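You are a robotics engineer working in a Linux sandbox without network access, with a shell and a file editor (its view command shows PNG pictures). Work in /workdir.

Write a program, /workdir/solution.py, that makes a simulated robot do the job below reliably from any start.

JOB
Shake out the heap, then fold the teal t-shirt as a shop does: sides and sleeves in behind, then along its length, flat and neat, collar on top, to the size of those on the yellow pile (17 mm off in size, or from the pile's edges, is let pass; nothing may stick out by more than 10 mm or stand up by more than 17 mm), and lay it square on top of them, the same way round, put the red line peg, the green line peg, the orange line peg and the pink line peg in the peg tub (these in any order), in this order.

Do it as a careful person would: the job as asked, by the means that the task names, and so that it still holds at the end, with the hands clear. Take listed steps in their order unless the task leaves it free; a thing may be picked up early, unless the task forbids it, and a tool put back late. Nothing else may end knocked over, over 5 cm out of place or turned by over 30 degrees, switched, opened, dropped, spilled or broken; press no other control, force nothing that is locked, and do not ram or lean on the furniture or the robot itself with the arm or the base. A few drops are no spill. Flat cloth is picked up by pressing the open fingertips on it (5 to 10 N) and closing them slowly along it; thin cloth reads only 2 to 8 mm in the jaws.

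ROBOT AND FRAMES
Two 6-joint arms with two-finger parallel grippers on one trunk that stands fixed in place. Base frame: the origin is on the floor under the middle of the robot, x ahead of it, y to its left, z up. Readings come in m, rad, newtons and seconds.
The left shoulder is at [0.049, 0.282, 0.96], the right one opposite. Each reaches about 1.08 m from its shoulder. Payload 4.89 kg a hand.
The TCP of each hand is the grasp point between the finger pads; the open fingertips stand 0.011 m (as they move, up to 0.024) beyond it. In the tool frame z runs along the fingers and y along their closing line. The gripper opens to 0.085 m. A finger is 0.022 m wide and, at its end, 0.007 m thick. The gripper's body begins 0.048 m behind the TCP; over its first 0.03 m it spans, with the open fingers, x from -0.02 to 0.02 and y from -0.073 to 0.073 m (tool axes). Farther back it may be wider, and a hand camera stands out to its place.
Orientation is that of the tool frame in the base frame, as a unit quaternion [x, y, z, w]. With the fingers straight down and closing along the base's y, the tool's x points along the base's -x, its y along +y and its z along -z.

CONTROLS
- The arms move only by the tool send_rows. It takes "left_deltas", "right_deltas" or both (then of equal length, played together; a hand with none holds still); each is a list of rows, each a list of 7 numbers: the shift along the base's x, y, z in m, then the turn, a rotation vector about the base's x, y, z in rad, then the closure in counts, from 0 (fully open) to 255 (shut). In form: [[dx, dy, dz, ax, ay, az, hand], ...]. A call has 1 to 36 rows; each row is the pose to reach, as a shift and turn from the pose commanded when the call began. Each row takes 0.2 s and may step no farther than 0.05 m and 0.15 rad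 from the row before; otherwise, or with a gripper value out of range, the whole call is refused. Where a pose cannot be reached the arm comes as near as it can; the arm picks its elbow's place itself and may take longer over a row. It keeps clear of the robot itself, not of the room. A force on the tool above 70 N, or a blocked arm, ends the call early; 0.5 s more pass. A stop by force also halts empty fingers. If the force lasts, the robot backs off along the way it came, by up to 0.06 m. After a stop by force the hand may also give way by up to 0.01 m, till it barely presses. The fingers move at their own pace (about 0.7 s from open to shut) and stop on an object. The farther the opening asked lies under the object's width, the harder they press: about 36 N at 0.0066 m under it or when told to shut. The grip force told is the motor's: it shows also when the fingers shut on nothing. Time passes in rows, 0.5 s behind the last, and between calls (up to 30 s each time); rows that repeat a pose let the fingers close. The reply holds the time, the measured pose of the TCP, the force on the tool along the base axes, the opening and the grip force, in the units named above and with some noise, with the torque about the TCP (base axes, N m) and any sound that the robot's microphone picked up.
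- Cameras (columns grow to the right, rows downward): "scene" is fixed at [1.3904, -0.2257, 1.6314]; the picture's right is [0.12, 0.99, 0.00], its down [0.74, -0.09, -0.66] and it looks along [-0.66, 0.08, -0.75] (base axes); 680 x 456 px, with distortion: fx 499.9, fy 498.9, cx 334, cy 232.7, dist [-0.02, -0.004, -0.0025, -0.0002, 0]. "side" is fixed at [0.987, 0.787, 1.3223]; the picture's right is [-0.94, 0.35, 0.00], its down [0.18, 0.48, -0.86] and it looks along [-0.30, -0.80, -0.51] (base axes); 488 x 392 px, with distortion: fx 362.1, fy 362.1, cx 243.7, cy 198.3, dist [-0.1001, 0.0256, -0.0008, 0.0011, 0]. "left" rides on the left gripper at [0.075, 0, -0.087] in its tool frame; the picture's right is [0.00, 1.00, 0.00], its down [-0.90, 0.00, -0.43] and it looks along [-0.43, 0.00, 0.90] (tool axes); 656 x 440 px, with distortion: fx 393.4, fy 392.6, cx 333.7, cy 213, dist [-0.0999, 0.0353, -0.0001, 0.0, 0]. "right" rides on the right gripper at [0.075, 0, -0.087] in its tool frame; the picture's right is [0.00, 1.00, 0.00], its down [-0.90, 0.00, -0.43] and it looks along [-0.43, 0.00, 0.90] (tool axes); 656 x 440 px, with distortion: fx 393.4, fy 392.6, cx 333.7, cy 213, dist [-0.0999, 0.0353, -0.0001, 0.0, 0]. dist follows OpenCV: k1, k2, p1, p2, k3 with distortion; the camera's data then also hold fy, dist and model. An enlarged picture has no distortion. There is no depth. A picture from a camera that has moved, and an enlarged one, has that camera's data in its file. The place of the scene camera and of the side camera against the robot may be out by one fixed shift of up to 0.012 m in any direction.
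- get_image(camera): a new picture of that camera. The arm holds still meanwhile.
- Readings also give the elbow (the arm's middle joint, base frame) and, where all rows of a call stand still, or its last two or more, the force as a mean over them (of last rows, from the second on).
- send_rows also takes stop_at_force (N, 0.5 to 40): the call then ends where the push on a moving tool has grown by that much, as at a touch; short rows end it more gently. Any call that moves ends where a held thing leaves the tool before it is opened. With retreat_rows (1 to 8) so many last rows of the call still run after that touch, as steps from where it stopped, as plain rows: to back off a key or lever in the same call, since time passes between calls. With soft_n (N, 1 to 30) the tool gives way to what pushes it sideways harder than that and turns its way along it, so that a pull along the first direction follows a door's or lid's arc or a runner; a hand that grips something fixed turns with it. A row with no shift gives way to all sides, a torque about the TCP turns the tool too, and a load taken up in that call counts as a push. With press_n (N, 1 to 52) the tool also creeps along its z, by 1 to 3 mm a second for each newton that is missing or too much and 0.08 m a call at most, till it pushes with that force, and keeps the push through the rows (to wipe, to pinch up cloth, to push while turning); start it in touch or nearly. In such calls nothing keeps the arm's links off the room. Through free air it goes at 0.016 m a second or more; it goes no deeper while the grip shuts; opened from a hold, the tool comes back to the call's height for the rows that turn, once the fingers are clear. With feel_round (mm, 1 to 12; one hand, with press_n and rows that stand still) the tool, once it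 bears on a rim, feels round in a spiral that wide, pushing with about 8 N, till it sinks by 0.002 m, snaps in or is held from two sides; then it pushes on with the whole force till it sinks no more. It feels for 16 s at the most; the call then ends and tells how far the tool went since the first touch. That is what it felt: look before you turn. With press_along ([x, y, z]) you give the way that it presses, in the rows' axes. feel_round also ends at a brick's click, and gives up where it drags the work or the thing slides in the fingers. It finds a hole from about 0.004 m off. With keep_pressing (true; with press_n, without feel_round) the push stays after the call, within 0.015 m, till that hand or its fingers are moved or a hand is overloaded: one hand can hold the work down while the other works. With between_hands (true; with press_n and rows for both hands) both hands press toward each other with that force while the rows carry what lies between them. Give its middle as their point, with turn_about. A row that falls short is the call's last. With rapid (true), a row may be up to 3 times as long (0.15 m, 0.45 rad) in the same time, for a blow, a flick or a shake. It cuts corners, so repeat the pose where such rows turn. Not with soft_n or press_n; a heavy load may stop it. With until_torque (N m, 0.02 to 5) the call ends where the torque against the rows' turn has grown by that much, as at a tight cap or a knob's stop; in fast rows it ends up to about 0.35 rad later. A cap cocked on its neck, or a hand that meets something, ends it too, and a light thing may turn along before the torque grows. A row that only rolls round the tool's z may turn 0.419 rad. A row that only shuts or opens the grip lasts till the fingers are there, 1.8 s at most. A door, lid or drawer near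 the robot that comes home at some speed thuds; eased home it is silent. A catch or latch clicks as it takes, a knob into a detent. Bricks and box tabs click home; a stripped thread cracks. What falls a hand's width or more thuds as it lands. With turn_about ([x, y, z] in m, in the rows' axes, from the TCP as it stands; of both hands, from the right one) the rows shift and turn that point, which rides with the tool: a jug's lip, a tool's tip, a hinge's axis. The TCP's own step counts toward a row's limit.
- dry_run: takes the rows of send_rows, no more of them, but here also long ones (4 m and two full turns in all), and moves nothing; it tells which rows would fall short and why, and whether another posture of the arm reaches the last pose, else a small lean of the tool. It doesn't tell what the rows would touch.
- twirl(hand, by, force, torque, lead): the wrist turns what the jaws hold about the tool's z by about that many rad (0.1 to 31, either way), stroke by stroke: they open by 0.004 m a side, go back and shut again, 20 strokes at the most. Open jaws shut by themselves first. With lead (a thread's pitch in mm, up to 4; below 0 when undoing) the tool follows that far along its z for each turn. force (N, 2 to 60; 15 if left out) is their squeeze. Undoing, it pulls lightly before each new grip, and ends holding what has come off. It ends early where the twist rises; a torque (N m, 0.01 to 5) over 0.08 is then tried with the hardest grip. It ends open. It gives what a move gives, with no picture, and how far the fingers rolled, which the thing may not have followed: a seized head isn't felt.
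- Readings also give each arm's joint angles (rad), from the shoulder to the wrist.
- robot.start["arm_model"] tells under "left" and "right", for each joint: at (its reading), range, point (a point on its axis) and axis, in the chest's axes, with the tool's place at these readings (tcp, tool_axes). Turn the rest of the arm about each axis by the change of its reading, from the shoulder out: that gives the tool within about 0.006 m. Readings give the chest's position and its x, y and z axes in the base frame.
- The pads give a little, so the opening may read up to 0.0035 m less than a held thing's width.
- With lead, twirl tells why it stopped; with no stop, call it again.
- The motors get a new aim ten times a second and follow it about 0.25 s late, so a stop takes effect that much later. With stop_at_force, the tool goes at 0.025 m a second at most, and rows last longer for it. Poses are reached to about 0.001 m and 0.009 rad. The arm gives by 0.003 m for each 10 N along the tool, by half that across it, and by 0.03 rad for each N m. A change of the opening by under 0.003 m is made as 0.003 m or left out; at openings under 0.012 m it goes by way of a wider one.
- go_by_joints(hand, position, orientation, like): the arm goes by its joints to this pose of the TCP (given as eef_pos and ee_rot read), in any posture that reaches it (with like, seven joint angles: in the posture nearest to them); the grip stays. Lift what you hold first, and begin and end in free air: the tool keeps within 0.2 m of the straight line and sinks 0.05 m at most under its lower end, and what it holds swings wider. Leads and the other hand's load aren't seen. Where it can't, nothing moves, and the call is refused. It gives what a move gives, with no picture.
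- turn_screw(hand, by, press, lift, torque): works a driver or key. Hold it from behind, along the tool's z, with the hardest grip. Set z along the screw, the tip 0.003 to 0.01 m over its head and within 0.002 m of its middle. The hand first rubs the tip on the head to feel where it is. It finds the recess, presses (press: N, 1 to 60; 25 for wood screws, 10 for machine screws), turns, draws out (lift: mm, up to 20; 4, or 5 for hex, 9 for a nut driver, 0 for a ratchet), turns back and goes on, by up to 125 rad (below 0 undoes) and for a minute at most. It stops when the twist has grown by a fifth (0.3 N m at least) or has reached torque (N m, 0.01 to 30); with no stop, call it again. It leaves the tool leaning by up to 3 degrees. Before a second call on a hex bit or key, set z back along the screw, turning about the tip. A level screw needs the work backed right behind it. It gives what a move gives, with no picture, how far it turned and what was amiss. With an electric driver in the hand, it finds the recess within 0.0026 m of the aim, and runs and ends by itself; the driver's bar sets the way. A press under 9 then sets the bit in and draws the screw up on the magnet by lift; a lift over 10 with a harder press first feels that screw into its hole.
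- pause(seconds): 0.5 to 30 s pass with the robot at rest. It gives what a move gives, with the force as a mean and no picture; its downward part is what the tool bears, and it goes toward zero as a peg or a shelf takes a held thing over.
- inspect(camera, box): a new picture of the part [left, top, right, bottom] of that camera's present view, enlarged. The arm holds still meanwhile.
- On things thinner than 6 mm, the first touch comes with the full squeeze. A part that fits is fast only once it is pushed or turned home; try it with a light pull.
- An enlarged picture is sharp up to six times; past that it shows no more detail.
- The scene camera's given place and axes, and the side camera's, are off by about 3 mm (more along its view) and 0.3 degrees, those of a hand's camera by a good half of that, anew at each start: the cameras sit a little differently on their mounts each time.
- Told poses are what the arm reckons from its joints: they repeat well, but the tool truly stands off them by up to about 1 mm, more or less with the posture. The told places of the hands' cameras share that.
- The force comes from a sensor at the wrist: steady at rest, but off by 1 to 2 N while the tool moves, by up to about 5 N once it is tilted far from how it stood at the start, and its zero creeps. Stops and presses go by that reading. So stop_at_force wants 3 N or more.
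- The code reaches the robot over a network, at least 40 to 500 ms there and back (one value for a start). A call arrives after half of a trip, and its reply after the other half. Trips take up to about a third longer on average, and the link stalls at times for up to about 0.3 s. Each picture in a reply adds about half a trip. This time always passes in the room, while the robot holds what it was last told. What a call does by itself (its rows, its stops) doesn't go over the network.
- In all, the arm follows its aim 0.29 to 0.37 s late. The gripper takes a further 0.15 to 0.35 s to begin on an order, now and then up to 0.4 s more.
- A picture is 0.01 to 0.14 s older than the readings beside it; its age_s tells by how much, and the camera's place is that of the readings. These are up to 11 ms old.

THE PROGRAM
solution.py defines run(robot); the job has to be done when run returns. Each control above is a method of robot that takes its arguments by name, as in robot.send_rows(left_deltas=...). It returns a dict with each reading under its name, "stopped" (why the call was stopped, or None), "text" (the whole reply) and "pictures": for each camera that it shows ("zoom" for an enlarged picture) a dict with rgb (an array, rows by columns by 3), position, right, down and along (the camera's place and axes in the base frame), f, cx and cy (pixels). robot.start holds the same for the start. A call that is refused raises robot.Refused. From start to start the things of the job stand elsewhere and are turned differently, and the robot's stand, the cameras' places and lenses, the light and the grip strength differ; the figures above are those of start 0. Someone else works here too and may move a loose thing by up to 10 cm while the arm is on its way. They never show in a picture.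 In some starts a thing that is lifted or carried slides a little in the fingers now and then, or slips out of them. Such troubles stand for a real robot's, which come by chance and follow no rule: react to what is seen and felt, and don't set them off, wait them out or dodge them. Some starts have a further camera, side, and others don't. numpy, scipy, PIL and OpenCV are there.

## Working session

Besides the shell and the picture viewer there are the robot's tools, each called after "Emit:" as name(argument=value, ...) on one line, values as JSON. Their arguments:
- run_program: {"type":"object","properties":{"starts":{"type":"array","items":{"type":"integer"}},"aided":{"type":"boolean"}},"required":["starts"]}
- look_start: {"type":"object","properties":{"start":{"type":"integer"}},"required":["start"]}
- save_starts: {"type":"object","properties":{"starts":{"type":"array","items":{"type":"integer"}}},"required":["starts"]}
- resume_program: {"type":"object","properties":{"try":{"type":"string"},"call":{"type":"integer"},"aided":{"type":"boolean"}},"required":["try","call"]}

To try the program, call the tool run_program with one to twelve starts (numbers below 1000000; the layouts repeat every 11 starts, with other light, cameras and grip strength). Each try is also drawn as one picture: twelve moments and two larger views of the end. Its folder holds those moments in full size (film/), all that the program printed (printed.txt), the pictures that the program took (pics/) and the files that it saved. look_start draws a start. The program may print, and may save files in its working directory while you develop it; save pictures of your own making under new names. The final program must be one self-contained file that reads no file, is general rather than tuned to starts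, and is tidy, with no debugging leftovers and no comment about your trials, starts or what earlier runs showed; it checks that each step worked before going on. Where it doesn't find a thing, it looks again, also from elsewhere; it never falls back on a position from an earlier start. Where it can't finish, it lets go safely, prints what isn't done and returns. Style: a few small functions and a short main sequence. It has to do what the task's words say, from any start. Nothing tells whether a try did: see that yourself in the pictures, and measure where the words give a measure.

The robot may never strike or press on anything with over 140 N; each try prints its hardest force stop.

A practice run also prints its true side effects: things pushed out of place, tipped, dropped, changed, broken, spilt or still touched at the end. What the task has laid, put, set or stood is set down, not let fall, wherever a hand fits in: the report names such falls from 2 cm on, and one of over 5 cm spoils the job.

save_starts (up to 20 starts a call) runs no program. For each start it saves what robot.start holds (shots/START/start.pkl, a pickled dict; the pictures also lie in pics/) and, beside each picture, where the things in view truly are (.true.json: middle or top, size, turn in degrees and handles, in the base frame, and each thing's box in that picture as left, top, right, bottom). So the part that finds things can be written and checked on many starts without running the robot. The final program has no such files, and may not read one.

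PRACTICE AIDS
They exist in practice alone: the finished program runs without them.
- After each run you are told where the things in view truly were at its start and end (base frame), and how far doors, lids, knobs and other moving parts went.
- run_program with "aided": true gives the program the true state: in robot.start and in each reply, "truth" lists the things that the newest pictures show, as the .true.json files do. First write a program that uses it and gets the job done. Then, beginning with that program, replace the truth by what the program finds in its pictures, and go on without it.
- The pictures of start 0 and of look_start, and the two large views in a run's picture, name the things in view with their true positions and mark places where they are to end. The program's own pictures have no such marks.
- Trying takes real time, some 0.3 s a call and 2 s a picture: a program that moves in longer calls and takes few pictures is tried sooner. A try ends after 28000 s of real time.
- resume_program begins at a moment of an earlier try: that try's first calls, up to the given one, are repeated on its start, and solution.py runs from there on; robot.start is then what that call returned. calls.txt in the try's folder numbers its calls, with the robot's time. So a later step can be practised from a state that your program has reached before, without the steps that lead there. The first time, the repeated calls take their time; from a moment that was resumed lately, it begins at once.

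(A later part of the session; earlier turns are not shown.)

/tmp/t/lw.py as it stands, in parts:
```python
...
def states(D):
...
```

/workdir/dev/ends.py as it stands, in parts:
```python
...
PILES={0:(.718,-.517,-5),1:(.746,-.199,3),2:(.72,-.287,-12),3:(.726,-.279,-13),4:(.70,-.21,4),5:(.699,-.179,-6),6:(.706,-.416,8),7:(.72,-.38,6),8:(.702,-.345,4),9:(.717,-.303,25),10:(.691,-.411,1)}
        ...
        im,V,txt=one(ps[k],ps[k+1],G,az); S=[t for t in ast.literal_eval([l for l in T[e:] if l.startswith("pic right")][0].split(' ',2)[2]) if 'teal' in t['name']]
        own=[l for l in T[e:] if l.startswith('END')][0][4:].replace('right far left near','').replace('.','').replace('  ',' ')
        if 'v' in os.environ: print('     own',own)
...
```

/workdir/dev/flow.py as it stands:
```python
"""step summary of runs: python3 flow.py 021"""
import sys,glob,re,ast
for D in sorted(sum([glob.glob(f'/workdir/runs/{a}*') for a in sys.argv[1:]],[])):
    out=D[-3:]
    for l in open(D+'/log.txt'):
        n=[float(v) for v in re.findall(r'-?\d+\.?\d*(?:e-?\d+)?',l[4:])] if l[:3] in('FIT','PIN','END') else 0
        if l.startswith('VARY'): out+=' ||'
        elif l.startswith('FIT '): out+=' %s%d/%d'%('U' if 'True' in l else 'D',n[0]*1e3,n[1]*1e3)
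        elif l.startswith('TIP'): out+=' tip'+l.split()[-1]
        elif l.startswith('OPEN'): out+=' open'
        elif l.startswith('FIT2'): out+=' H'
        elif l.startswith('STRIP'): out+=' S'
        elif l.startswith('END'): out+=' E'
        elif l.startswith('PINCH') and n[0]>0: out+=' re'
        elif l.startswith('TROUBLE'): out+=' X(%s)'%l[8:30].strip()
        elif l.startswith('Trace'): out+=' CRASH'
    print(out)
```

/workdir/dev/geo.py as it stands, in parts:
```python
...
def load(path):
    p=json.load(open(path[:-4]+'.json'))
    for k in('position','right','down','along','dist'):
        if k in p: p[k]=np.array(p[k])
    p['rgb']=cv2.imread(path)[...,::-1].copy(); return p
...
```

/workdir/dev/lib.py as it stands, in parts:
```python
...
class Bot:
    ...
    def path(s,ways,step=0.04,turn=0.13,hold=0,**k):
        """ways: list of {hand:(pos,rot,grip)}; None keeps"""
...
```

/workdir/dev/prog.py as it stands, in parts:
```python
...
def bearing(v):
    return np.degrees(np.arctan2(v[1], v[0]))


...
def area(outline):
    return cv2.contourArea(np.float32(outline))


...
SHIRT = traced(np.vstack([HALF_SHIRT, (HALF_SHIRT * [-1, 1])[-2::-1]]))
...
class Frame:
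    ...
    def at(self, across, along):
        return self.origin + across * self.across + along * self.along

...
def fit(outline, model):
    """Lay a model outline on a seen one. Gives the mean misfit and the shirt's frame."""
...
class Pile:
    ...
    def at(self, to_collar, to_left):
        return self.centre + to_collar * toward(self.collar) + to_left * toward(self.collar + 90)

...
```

```bash
cd /workdir; python3 dev/flow.py 021 023 | cut -c1-200; rm -f v/a.png; RES=0.0035 python3 dev/surv.py FIT all 10 '023_start764' '023_start769' '023_start771' '024_start780' '021_start74[0-3]'; python3 -c "
from PIL import Image; print(Image.open('/workdir/v/a.png').size)"
```

```text
740 || D24/16 tip0 U7/3 U4/2 re H S E || U15/10 tip0 D11/10 tip1 D16/7 tip0 D19/13 tip0 D17/11 tip0 D19/12 tip0 D18/11 tip0 D19/12 tip0 D19/12 tip0 D16/12 tip0 D16/10 tip0 D9/3 X(the shirt does not li
741 || D23/16 tip0 U10/4 U5/2 H S E || U15/10 open D10/3 U4/3 U4/2 H S E
742 || D23/16 tip0 U8/3 U5/3 re H re S E || U22/13 tip0 U18/12 tip0 re D22/13 tip0 X(a hand fell short)
743 || D23/16 tip0 U8/3 U6/4 H S E || U21/13 tip0 U17/12 tip0 D16/12 tip1 D15/8 tip0 U8/4 re re U8/4 U10/7 tip1 U10/3 U9/4 U10/7 tip1 U9/3 U9/6 tip0 X(the shirt does not lie)
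744 || D23/16 tip0 U7/2 U4/2 H S E || U20/11 tip0 D12/10 tip1 D15/8 tip0 D9/3 U6/6 tip1 U11/4 U8/4 U8/3 tip1 U14/10 tip0 D15/10 tip0 D15/9 tip0 D19/12 tip0 X(the shirt does not lie)
745 || D23/16 tip0 U9/4 U5/2 H S E || re U21/12 tip0 D11/10 tip1 D11/2 U10/8 tip1 U8/2 U4/2 H S E
746 || D24/16 tip0 U7/3 U6/3 re H S E || U20/11 tip0 D12/6 tip0 D17/13 tip0 D14/5 U16/12 tip1 U11/2 U4/2 H S E
747 || D23/16 tip0 U11/4 U3/2 H S E || re U17/13 open D10/3 U5/4 U5/2 H S E
748 || D23/16 tip0 U9/4 U4/2 re H S E || U22/14 tip0 U17/12 tip0 D16/12 tip1 D15/8 tip0 U6/2 U3/2 H S E
749 || D23/16 tip0 U9/3 U4/3 H S E || U17/12 open D10/3 U7/4 U7/3 tip1 D15/8 tip0 U7/3 U5/3 H S E
750 || D23/16 tip0 U7/3 U4/2 H re S E || re U14/9 open D8/3 U4/4 U3/2 H S E
751 || D23/16 tip0 U6/2 U4/2 H S E || U22/15 tip0 D21/13 tip0 U20/12 tip0 D16/10 tip0 D15/6 U13/9 tip0 U20/14 tip0 D19/10 tip0 D18/14 tip0 D16/12 tip0 U20/13 tip0 U18/8 tip0 X(the shirt does not lie)
764 || D23/16 tip0 U8/3 U7/4 U9/4 tip1 X(the shirt does not lie)
765 || D23/16 tip0 U8/3 U4/2 H S E E E E
766 || D23/16 tip0 U7/2 U6/4 H S E E E E
767 || D23/16 tip0 U9/4 U5/4 H S E E E E
768 || D23/16 tip0 U9/3 U5/4 re H re re S E E E E
769 || D24/16 tip0 U7/3 U10/6 tip1 U9/2 X(the shirt does not lie)
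770 || D24/16 tip0 U8/3 U5/4 re H S re E E E E
771 || D23/16 tip0 U9/3 U8/4 U9/6 tip0 X(a hand fell short)
772 || D23/16 tip0 U9/2 U5/3 H S E E E E
773 || D23/16 tip0 U6/2 U5/2 H S E E
774 || D23/16 tip0 U9/3 U6/3 re H S E E E E
775 || D23/16 tip0 U7/2 U5/3 re H S E E
(1720, 1014)
```

View /workdir/v/a.png

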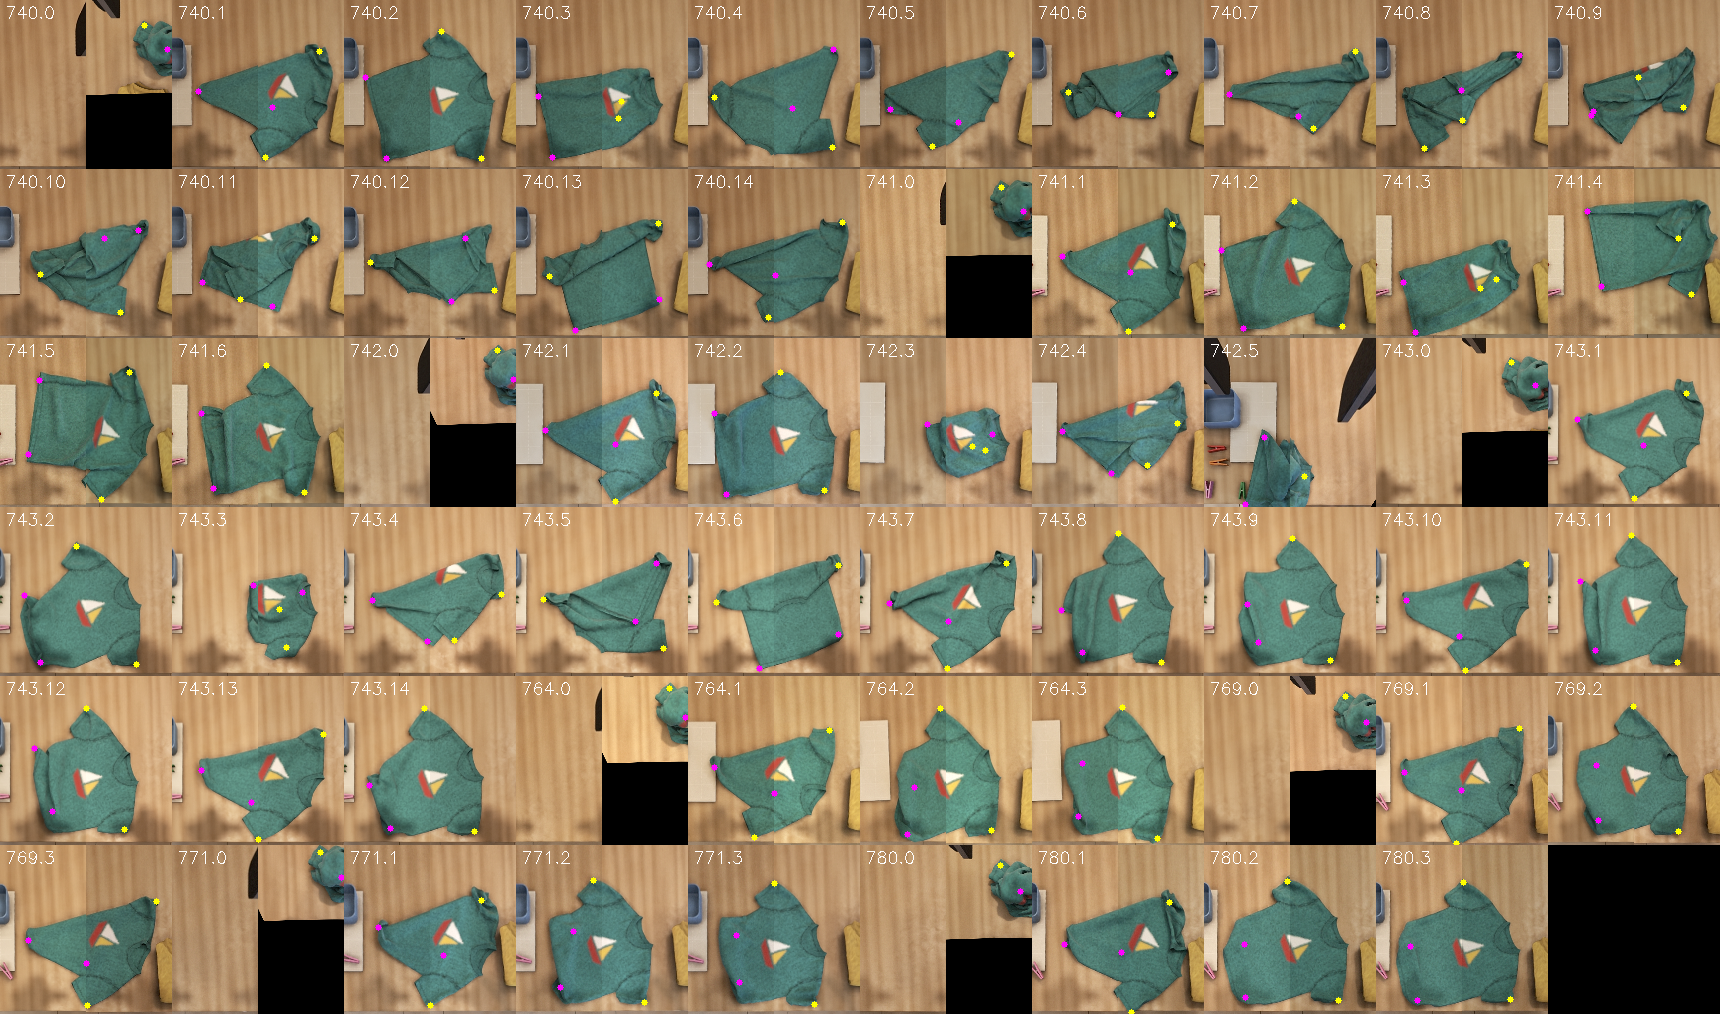

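```bash
cd /tmp/t; cat > up.py <<'E'
import sys; sys.path.insert(0,'/workdir/dev')
from surv import *
import prog as P, pickle
from multiprocessing import Pool
UPPER=P.SHIRT[P.SHIRT[:,1]<0.19]
X=pickle.load(open('/tmp/t/states.pkl','rb')); FF=pickle.load(open('/tmp/t/fits.pkl','rb'))
def f(s): return P.fit(s['o'],UPPER)
if __name__=='__main__':
    with Pool(4) as p: U=p.map(f,X)
    pickle.dump(U,open('/tmp/t/upper.pkl','wb'))
    for s,F,u in zip(X,FF,U):
        if (F[0][0]<0.007 and s['up'] and P.area(s['o'])>0.118) or F[0][0]>0.0225 or (F[1][0]<0.0045 and 40<P.bearing(F[1][1].along)<80): continue
        K=s['K'][2:,:2]; d=lambda fr,k:round(np.linalg.norm(K-fr.at(k*0.18,0.095),axis=1).min()*1e3)
        print(s['id'],'U' if s['up'] else 'D','laid %.0f one %.1f(%d) mir %.1f(%d) upper %.1f(%d %d) b%d'%(F[0][0]*1e3,F[1][0]*1e3,d(F[1][1],-1),F[2][0]*1e3,d(F[2][1],1),u[0]*1e3,d(u[1],1),d(u[1],-1),P.bearing(u[1].along)))
E
python3 up.py | awk '{ if ($10+0<8 || $6+0<7 || $8+0<7) print }' | head -90
```

```text
704.10 D laid 13 one 12.3(207) mir 3.1(34) upper 4.1(35 56) b-17
705.8 D laid 20 one 11.0(93) mir 5.6(45) upper 14.2(42 263) b-43
705.10 U laid 9 one 3.9(51) mir 5.8(306) upper 7.0(57 65) b112
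705.11 U laid 8 one 4.1(47) mir 6.1(50) upper 6.4(56 62) b111
707.3 D laid 14 one 5.4(48) mir 9.6(200) upper 12.2(259 81) b173
707.6 D laid 19 one 11.0(53) mir 6.7(55) upper 13.5(313 44) b14
707.8 D laid 14 one 11.6(231) mir 2.4(55) upper 7.8(46 36) b-18
708.2 U laid 5 one 3.1(46) mir 8.5(45) upper 4.0(45 49) b113
708.7 D laid 18 one 12.2(241) mir 4.2(56) upper 8.0(48 33) b-30
710.3 D laid 13 one 4.0(55) mir 8.6(253) upper 12.1(239 121) b-135
711.4 D laid 15 one 13.4(215) mir 5.0(43) upper 8.9(30 17) b-14
711.7 U laid 9 one 5.7(48) mir 4.5(30) upper 3.9(28 48) b67
712.11 D laid 20 one 14.0(64) mir 5.3(50) upper 14.5(231 55) b20
713.3 D laid 14 one 5.3(51) mir 10.8(171) upper 12.8(219 181) b-136
713.7 D laid 17 one 6.8(52) mir 13.3(265) upper 14.5(115 276) b22
713.8 D laid 18 one 11.3(103) mir 4.3(51) upper 15.6(80 316) b-158
713.10 D laid 12 one 11.0(244) mir 2.1(45) upper 4.8(49 47) b-17
713.12 U laid 8 one 6.4(54) mir 9.9(59) upper 4.4(57 55) b63
714.1 U laid 11 one 5.0(53) mir 11.1(257) upper 7.6(20 46) b64
714.7 U laid 16 one 6.6(42) mir 10.3(238) upper 13.6(197 71) b174
715.4 D laid 17 one 10.1(137) mir 6.6(44) upper 14.1(85 217) b-145
715.6 D laid 18 one 11.4(63) mir 3.0(45) upper 13.3(290 50) b13
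740.4 D laid 11 one 10.2(31) mir 3.5(55) upper 4.3(55 34) b-21
740.10 D laid 19 one 12.2(20) mir 6.7(54) upper 11.4(47 130) b-41
740.12 D laid 17 one 12.9(55) mir 6.7(52) upper 10.6(53 47) b-16
741.1 U laid 11 one 4.7(48) mir 10.9(262) upper 6.6(14 44) b65
741.4 D laid 11 one 3.9(51) mir 8.5(288) upper 12.7(95 267) b37
743.5 D laid 17 one 12.1(237) mir 4.8(53) upper 9.0(48 56) b-27
743.8 U laid 9 one 4.5(47) mir 7.1(62) upper 5.0(62 53) b106
743.9 U laid 10 one 7.0(33) mir 5.9(60) upper 5.9(57 31) b105
743.11 U laid 9 one 4.8(46) mir 6.8(62) upper 5.1(62 52) b108
743.12 U laid 10 one 7.6(36) mir 5.3(60) upper 6.2(57 28) b105
743.14 U laid 9 one 6.1(43) mir 9.7(61) upper 4.9(59 45) b111
744.4 D laid 12 one 10.3(234) mir 3.9(43) upper 5.1(44 59) b-13
744.9 U laid 9 one 4.5(43) mir 7.7(261) upper 5.0(63 52) b114
744.10 U laid 8 one 3.9(43) mir 5.4(57) upper 5.0(62 49) b112
745.4 D laid 11 one 10.3(52) mir 3.2(56) upper 4.2(56 57) b-23
745.6 U laid 11 one 8.1(58) mir 2.8(53) upper 5.7(63 62) b70
746.4 D laid 12 one 6.6(47) mir 9.1(213) upper 5.4(47 44) b44
746.6 D laid 14 one 5.6(46) mir 11.6(31) upper 13.0(16 89) b50
746.7 U laid 17 one 12.2(240) mir 5.4(44) upper 6.5(35 40) b63
747.1 U laid 12 one 4.7(48) mir 11.1(252) upper 8.9(4 41) b68
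747.4 D laid 11 one 3.6(38) mir 8.4(310) upper 13.4(45 272) b34
748.5 D laid 16 one 12.3(238) mir 2.6(55) upper 7.5(52 40) b-25
749.4 D laid 11 one 3.2(43) mir 9.3(318) upper 13.8(55 274) b35
749.6 U laid 7 one 3.7(50) mir 6.0(51) upper 4.0(57 55) b104
750.4 D laid 8 one 3.1(47) mir 8.7(315) upper 10.8(81 41) b87
751.7 D laid 15 one 6.0(46) mir 13.9(205) upper 9.7(16 45) b59
764.2 U laid 8 one 4.1(35) mir 6.6(62) upper 4.9(61 42) b112
764.3 U laid 9 one 4.1(43) mir 4.2(59) upper 5.0(66 48) b104
769.2 U laid 10 one 6.4(42) mir 5.8(57) upper 6.5(59 47) b110
771.2 U laid 9 one 4.7(53) mir 5.8(48) upper 4.7(49 56) b111
771.3 U laid 9 one 6.9(47) mir 5.7(46) upper 5.5(42 45) b107
780.2 U laid 8 one 5.2(48) mir 4.6(41) upper 5.9(45 52) b111
780.3 U laid 8 one 6.9(39) mir 4.1(41) upper 6.2(39 40) b110
```

```bash
cd /workdir; for d in runs/024_start7*; do echo $d $(grep -E '^END' $d/log.txt | sed 's/right far left near//; s/END//; s/\.//g; s/bare.*//' | tr -s ' ' | tr '\n' '|'); done
```

```text
runs/024_start776 [196 226] [ 2 3 5 -5] top 37 | [196 227] [ 1 4 6 -6] top 26 | [195 226] [ 2 4 4 -6] top 28 | [195 226] [ 2 4 3 -6] top 28 | [194 226] [ 3 4 3 -6] top 28 |
runs/024_start777 [192 226] [ 0 -2 3 -2] top 44 | [195 227] [ 2 0 4 -3] top 32 | [197 226] [ 2 0 6 -3] top 32 | [196 228] [ 4 2 4 -3] top 34 | [198 226] [ 4 2 5 -5] top 32 |
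runs/024_start778 [196 228] [ 8 0 -1 -1] top 50 | [210 226] [ 8 2 13 -5] top 34 | [208 228] [ 8 4 11 -5] top 34 | [206 228] [ 9 4 7 -5] top 34 | [206 229] [10 6 8 -7] top 32 |
runs/024_start779 [191 229] [ 2 -2 0 2] top 40 | [197 232] [1 2 7 1] top 30 | [196 233] [2 3 5 1] top 30 | [195 232] [3 3 3 1] top 30 | [197 232] [6 2 1 1] top 32 |
runs/024_start780
runs/024_start781 [202 227] [ 3 -2 11 -1] top 38 | [206 228] [ 2 -2 16 0] top 28 | [201 227] [ 3 -2 9 -0] top 34 | [201 226] [ 6 -5 6 1] top 30 | [201 226] [ 7 -5 6 1] top 30 |
runs/024_start782 [189 222] [ 4 -2 -4 -5] top 36 | [188 224] [-0 -1 -1 -3] top 54 | [189 227] [ 0 0 -0 -2] top 26 |
runs/024_start783 [196 232] [ 2 5 5 -1] top 46 | [199 237] [-1 5 11 2] top 38 | [194 240] [-2 8 7 3] top 36 | [195 240] [-2 8 8 3] top 36 | [195 238] [1 7 5 2] top 34 |
runs/024_start784 [210 229] [ 6 8 15 -8] top 40 | [219 234] [16 13 15 -8] top 30 | [200 233] [ 6 12 4 -8] top 36 | [205 233] [ 7 12 9 -8] top 32 | [199 232] [ 5 11 6 -8] top 34 |
runs/024_start785 [185 223] [-2 -2 -2 -5] top 40 | [189 225] [ 2 0 -2 -5] top 28 |
runs/024_start786 [196 222] [11 -6 -4 -1] top 42 | [199 227] [12 -0 -2 -1] top 30 | [194 227] [ 5 -0 -0 -2] top 32 | [192 227] [ 3 -0 1 -2] top 32 |
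runs/024_start787 [198 226] [ 4 -1 4 -2] top 36 | [201 228] [ 7 0 6 -1] top 26 | [196 230] [ 4 3 3 -1] top 30 | [196 230] [ 4 2 3 -2] top 30 | [197 230] [ 4 2 4 -2] top 30 |
```

```bash
cd /workdir; grep '^pic right' runs/024_start778/log.txt | tail -1 | cut -c1-1500; cat runs/024_start778/printed.txt; python3 dev/ends.py 024_start778 024_start784 024_start781 024_start783| cut -c1-150
```

```text
pic right [{'name': 'teal t-shirt', 'centre': [0.701, -0.344, 0.793], 'corners': [[0.783, -0.242, 0.781], [0.606, -0.259, 0.793], [0.61, -0.441, 0.792], [0.811, -0.442, 0.785]], 'top_z': 0.814, 'own_corners': [[0.779, -0.289, 0.791], [0.8, -0.361, 0.789], [0.733, -0.321, 0.801], [0.781, -0.311, 0.794]], 'lies_open': 0.29, 'neck': [0.82, -0.365, 0.781]}, {'name': 'red line peg', 'centre': [0.746, 0.395, 0.753], 'size': [0.022, 0.06, 0.016], 'yaw': 61.0, 'tilt': 9, 'foot_top_z': [0.74, 0.765]}, {'name': 'tub', 'top': [0.905, 0.3, 0.752], 'size': [0.124, 0.104], 'yaw': -90.0}, {'name': 'green line peg', 'centre': [0.602, 0.431, 0.748], 'size': [0.022, 0.06, 0.016], 'yaw': -93.0, 'tilt': 0, 'foot_top_z': [0.74, 0.756]}, {'name': 'orange line peg', 'centre': [0.652, 0.326, 0.748], 'size': [0.022, 0.06, 0.016], 'yaw': -8.0, 'tilt': 0, 'foot_top_z': [0.74, 0.756]}, {'name': 'pink line peg', 'centre': [0.717, 0.278, 0.756], 'size': [0.022, 0.06, 0.016], 'yaw': -116.0, 'tilt': 0, 'foot_top_z': [0.748, 0.764]}, {'name': 'folded yellow t-shirt', 'centre': [0.704, -0.345, 0.771], 'size': [0.189, 0.229, 0.021], 'yaw': -86.0, 'tilt': 0, 'foot_top_z': [0.761, 0.781]}, {'name': 'folded yellow t-shirt', 'centre': [0.709, -0.35, 0.75], 'size': [0.189, 0.229, 0.021], 'yaw': -88.0, 'tilt': 0, 'foot_top_z': [0.74, 0.761]}]
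778.0 196x224 far-2 near-3 left+1 right+6 w[175 184 191 193] h[24 42 50] top 52 strip 180 179 174 180 180 Y 68 64
778.1 206x222 far-1 near-7 left+12 right+6 w[181 190 203 202] h[23 30 35] top 34 strip 180 179 174 180 180 Y 68 64
778.2 203x226 far+3 near-7 left+8 right+6 w[181 185 197 199] h[23 30 35] top 34 strip 180 179 174 180 180 Y 68 64
778.3 198x226 far+4 near-8 left+4 right+4 w[181 184 193 193] h[23 32 33] top 34 strip 180 179 174 180 180 Y 68 64
778.4 199x228 far+7 near-8 left+3 right+7 w[182 185 193 194] h[21 29 32] top 32 strip 180 179 174 180 180 Y 68 64
781.0 202x227 far-2 near-1 left+11 right+2 w[187 186 194 199] h[27 35 36] top 39 strip 176 179 179 181 180 Y 68 136
781.1 202x227 far-2 near-1 left+12 right+1 w[186 188 197 198] h[21 27 29] top 30 strip 176 179 179 181 180 Y 68 136
781.2 200x226 far-3 near-1 left+8 right+3 w[187 186 192 197] h[24 30 33] top 34 strip 176 179 179 181 180 Y 68 136
781.3 200x226 far-4 near+1 left+6 right+6 w[188 186 190 199] h[23 29 30] top 32 strip 176 179 179 181 180 Y 68 136
781.4 198x224 far-5 near+1 left+4 right+4 w[190 186 188 198] h[21 27 30] top 33 strip 176 179 179 181 180 Y 68 136
783.0 193x229 far+2 near-2 left+3 right+1 w[176 174 186 192] h[32 42 47] top 45 strip 169 176 173 179 182 Y 76 64
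783.1 197x234 far+3 near+2 left+9 right-2 w[175 175 187 193] h[29 35 38] top 34 strip 169 176 173 179 182 Y 76 64
783.2 190x236 far+6 near+2 left+3 right-3 w[175 175 182 187] h[27 32 36] top 33 strip 169 176 173 179 182 Y 76 64
783.3 191x236 far+6 near+2 left+4 right-3 w[175 175 185 188] h[29 33 35] top 32 strip 169 176 173 179 182 Y 76 64
783.4 191x236 far+6 near+2 left+2 right-0 w[176 175 185 191] h[27 32 35] top 32 strip 169 176 173 179 182 Y 76 64
784.0 211x228 far+6 near-7 left+15 right+7 w[188 194 205 199] h[27 36 39] top 41 strip 184 177 166 177 180 Y 53 67
784.1 217x234 far+12 near-7 left+15 right+13 w[188 198 208 210] h[20 27 29] top 33 strip 184 177 166 177 180 Y 53 67
784.2 199x232 far+9 near-7 left+4 right+6 w[188 191 191 196] h[23 33 36] top 38 strip 184 177 166 177 180 Y 53 67
784.3 203x233 far+10 near-7 left+8 right+6 w[186 192 196 197] h[20 29 32] top 33 strip 184 177 166 177 180 Y 53 67
784.4 197x233 far+10 near-7 left+4 right+3 w[186 188 186 193] h[20 32 35] top 37 strip 184 177 166 177 180 Y 53 67
```

View /workdir/v/a.png

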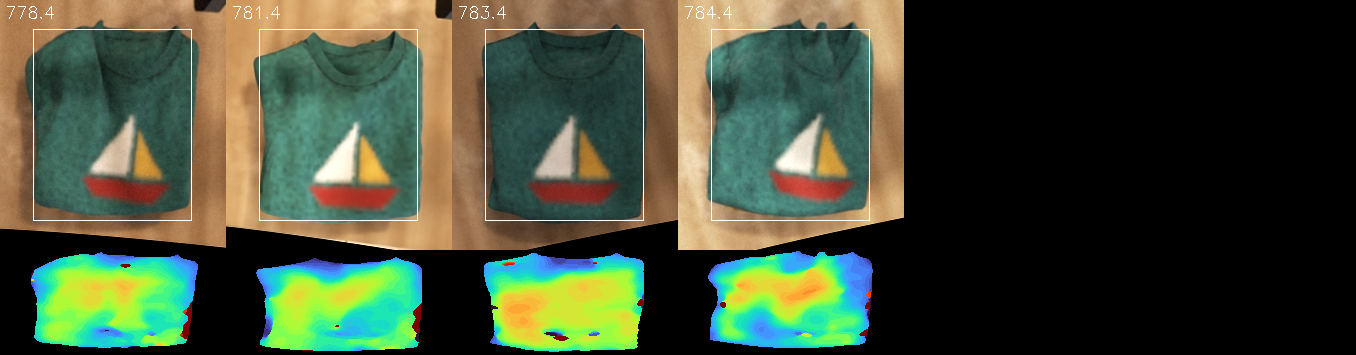

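```bash
cd /workdir; rm -f v/a.png; all=1 python3 dev/ends.py 024_start778 024_start784 024_start786 >/dev/null; grep -h -E '^STROKE' runs/024_start778/log.txt runs/024_start784/log.txt; for d in runs/024_start7*; do python3 - $d <<'E'
import sys,ast,numpy as np
sys.path.insert(0,'/workdir/dev')
from ends import PILES
D=sys.argv[1]; T=open(D+'/log.txt').read().splitlines(); n=int(D.split('start')[-1]); out=[]
for e in [i for i,l in enumerate(T) if l.startswith('VIEWS')]:
    *G,az=PILES[n%11] if n%11 else map(float,T[e].split()[1:4])
    S=[t for t in ast.literal_eval([l for l in T[e:] if l.startswith("pic right")][0].split(' ',2)[2]) if 'teal' in t['name']][0]
    v=np.array(S['neck'][:2])-G; a=np.radians(az); out.append((round(1e3*v@[np.cos(a),np.sin(a)]),round(1e3*v@[-np.sin(a),np.cos(a)]),round(1e3*(S['neck'][2]-0.782))))
print(n,out)
E
done
```

```text
STROKE [0.024 0.082 0.071 0.005]
STROKE [ 0.052 -0.086 -0.068  0.003]
STROKE [0.032 0.082 0.071 0.004]
STROKE [ 0.06  -0.086 -0.069  0.002]
STROKE [0.047 0.084 0.07  0.003]
STROKE [ 0.058 -0.082 -0.071  0.002]
STROKE [0.06  0.086 0.068 0.002]
STROKE [ 0.056 -0.086 -0.068  0.005]
STROKE [0.035 0.081 0.071 0.003]
STROKE [-0.035 -0.079 -0.072  0.006]
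STROKE [0.04  0.082 0.071 0.002]
STROKE [ 0.059 -0.084 -0.07   0.003]
776 [(99, -13, 7), (103, -12, 6), (104, -15, 3), (105, -16, 4), (105, -17, 4)]
777 [(104, -16, 10), (101, -19, 1), (103, -19, 2), (104, -22, 3), (105, -22, 3)]
778 [(107, -21, 1), (113, -22, 1), (114, -24, 1), (114, -26, 0), (116, -28, -1)]
779 [(106, -3, 1), (107, 1, 1), (111, -4, 1), (111, -6, 1), (112, -9, 1)]
780 []
781 [(95, -10, 2), (97, -9, 1), (96, -16, 1), (97, -19, 1), (97, -19, 1)]
782 [(97, -16, 2), (100, -9, 2), (103, -9, 1)]
783 [(108, -11, 1), (106, -5, 3), (108, -9, 5), (109, -8, 4), (110, -11, 2)]
784 [(116, -44, 19), (120, -44, 10), (121, -38, 17), (121, -39, 16), (121, -37, 18)]
785 [(96, -9, 1), (100, -12, 1)]
786 [(98, -21, 1), (103, -23, 1), (103, -22, 1), (103, -21, 2)]
787 [(100, -7, 3), (104, -8, 2), (106, -8, 3), (105, -9, 2), (104, -8, 2)]
```

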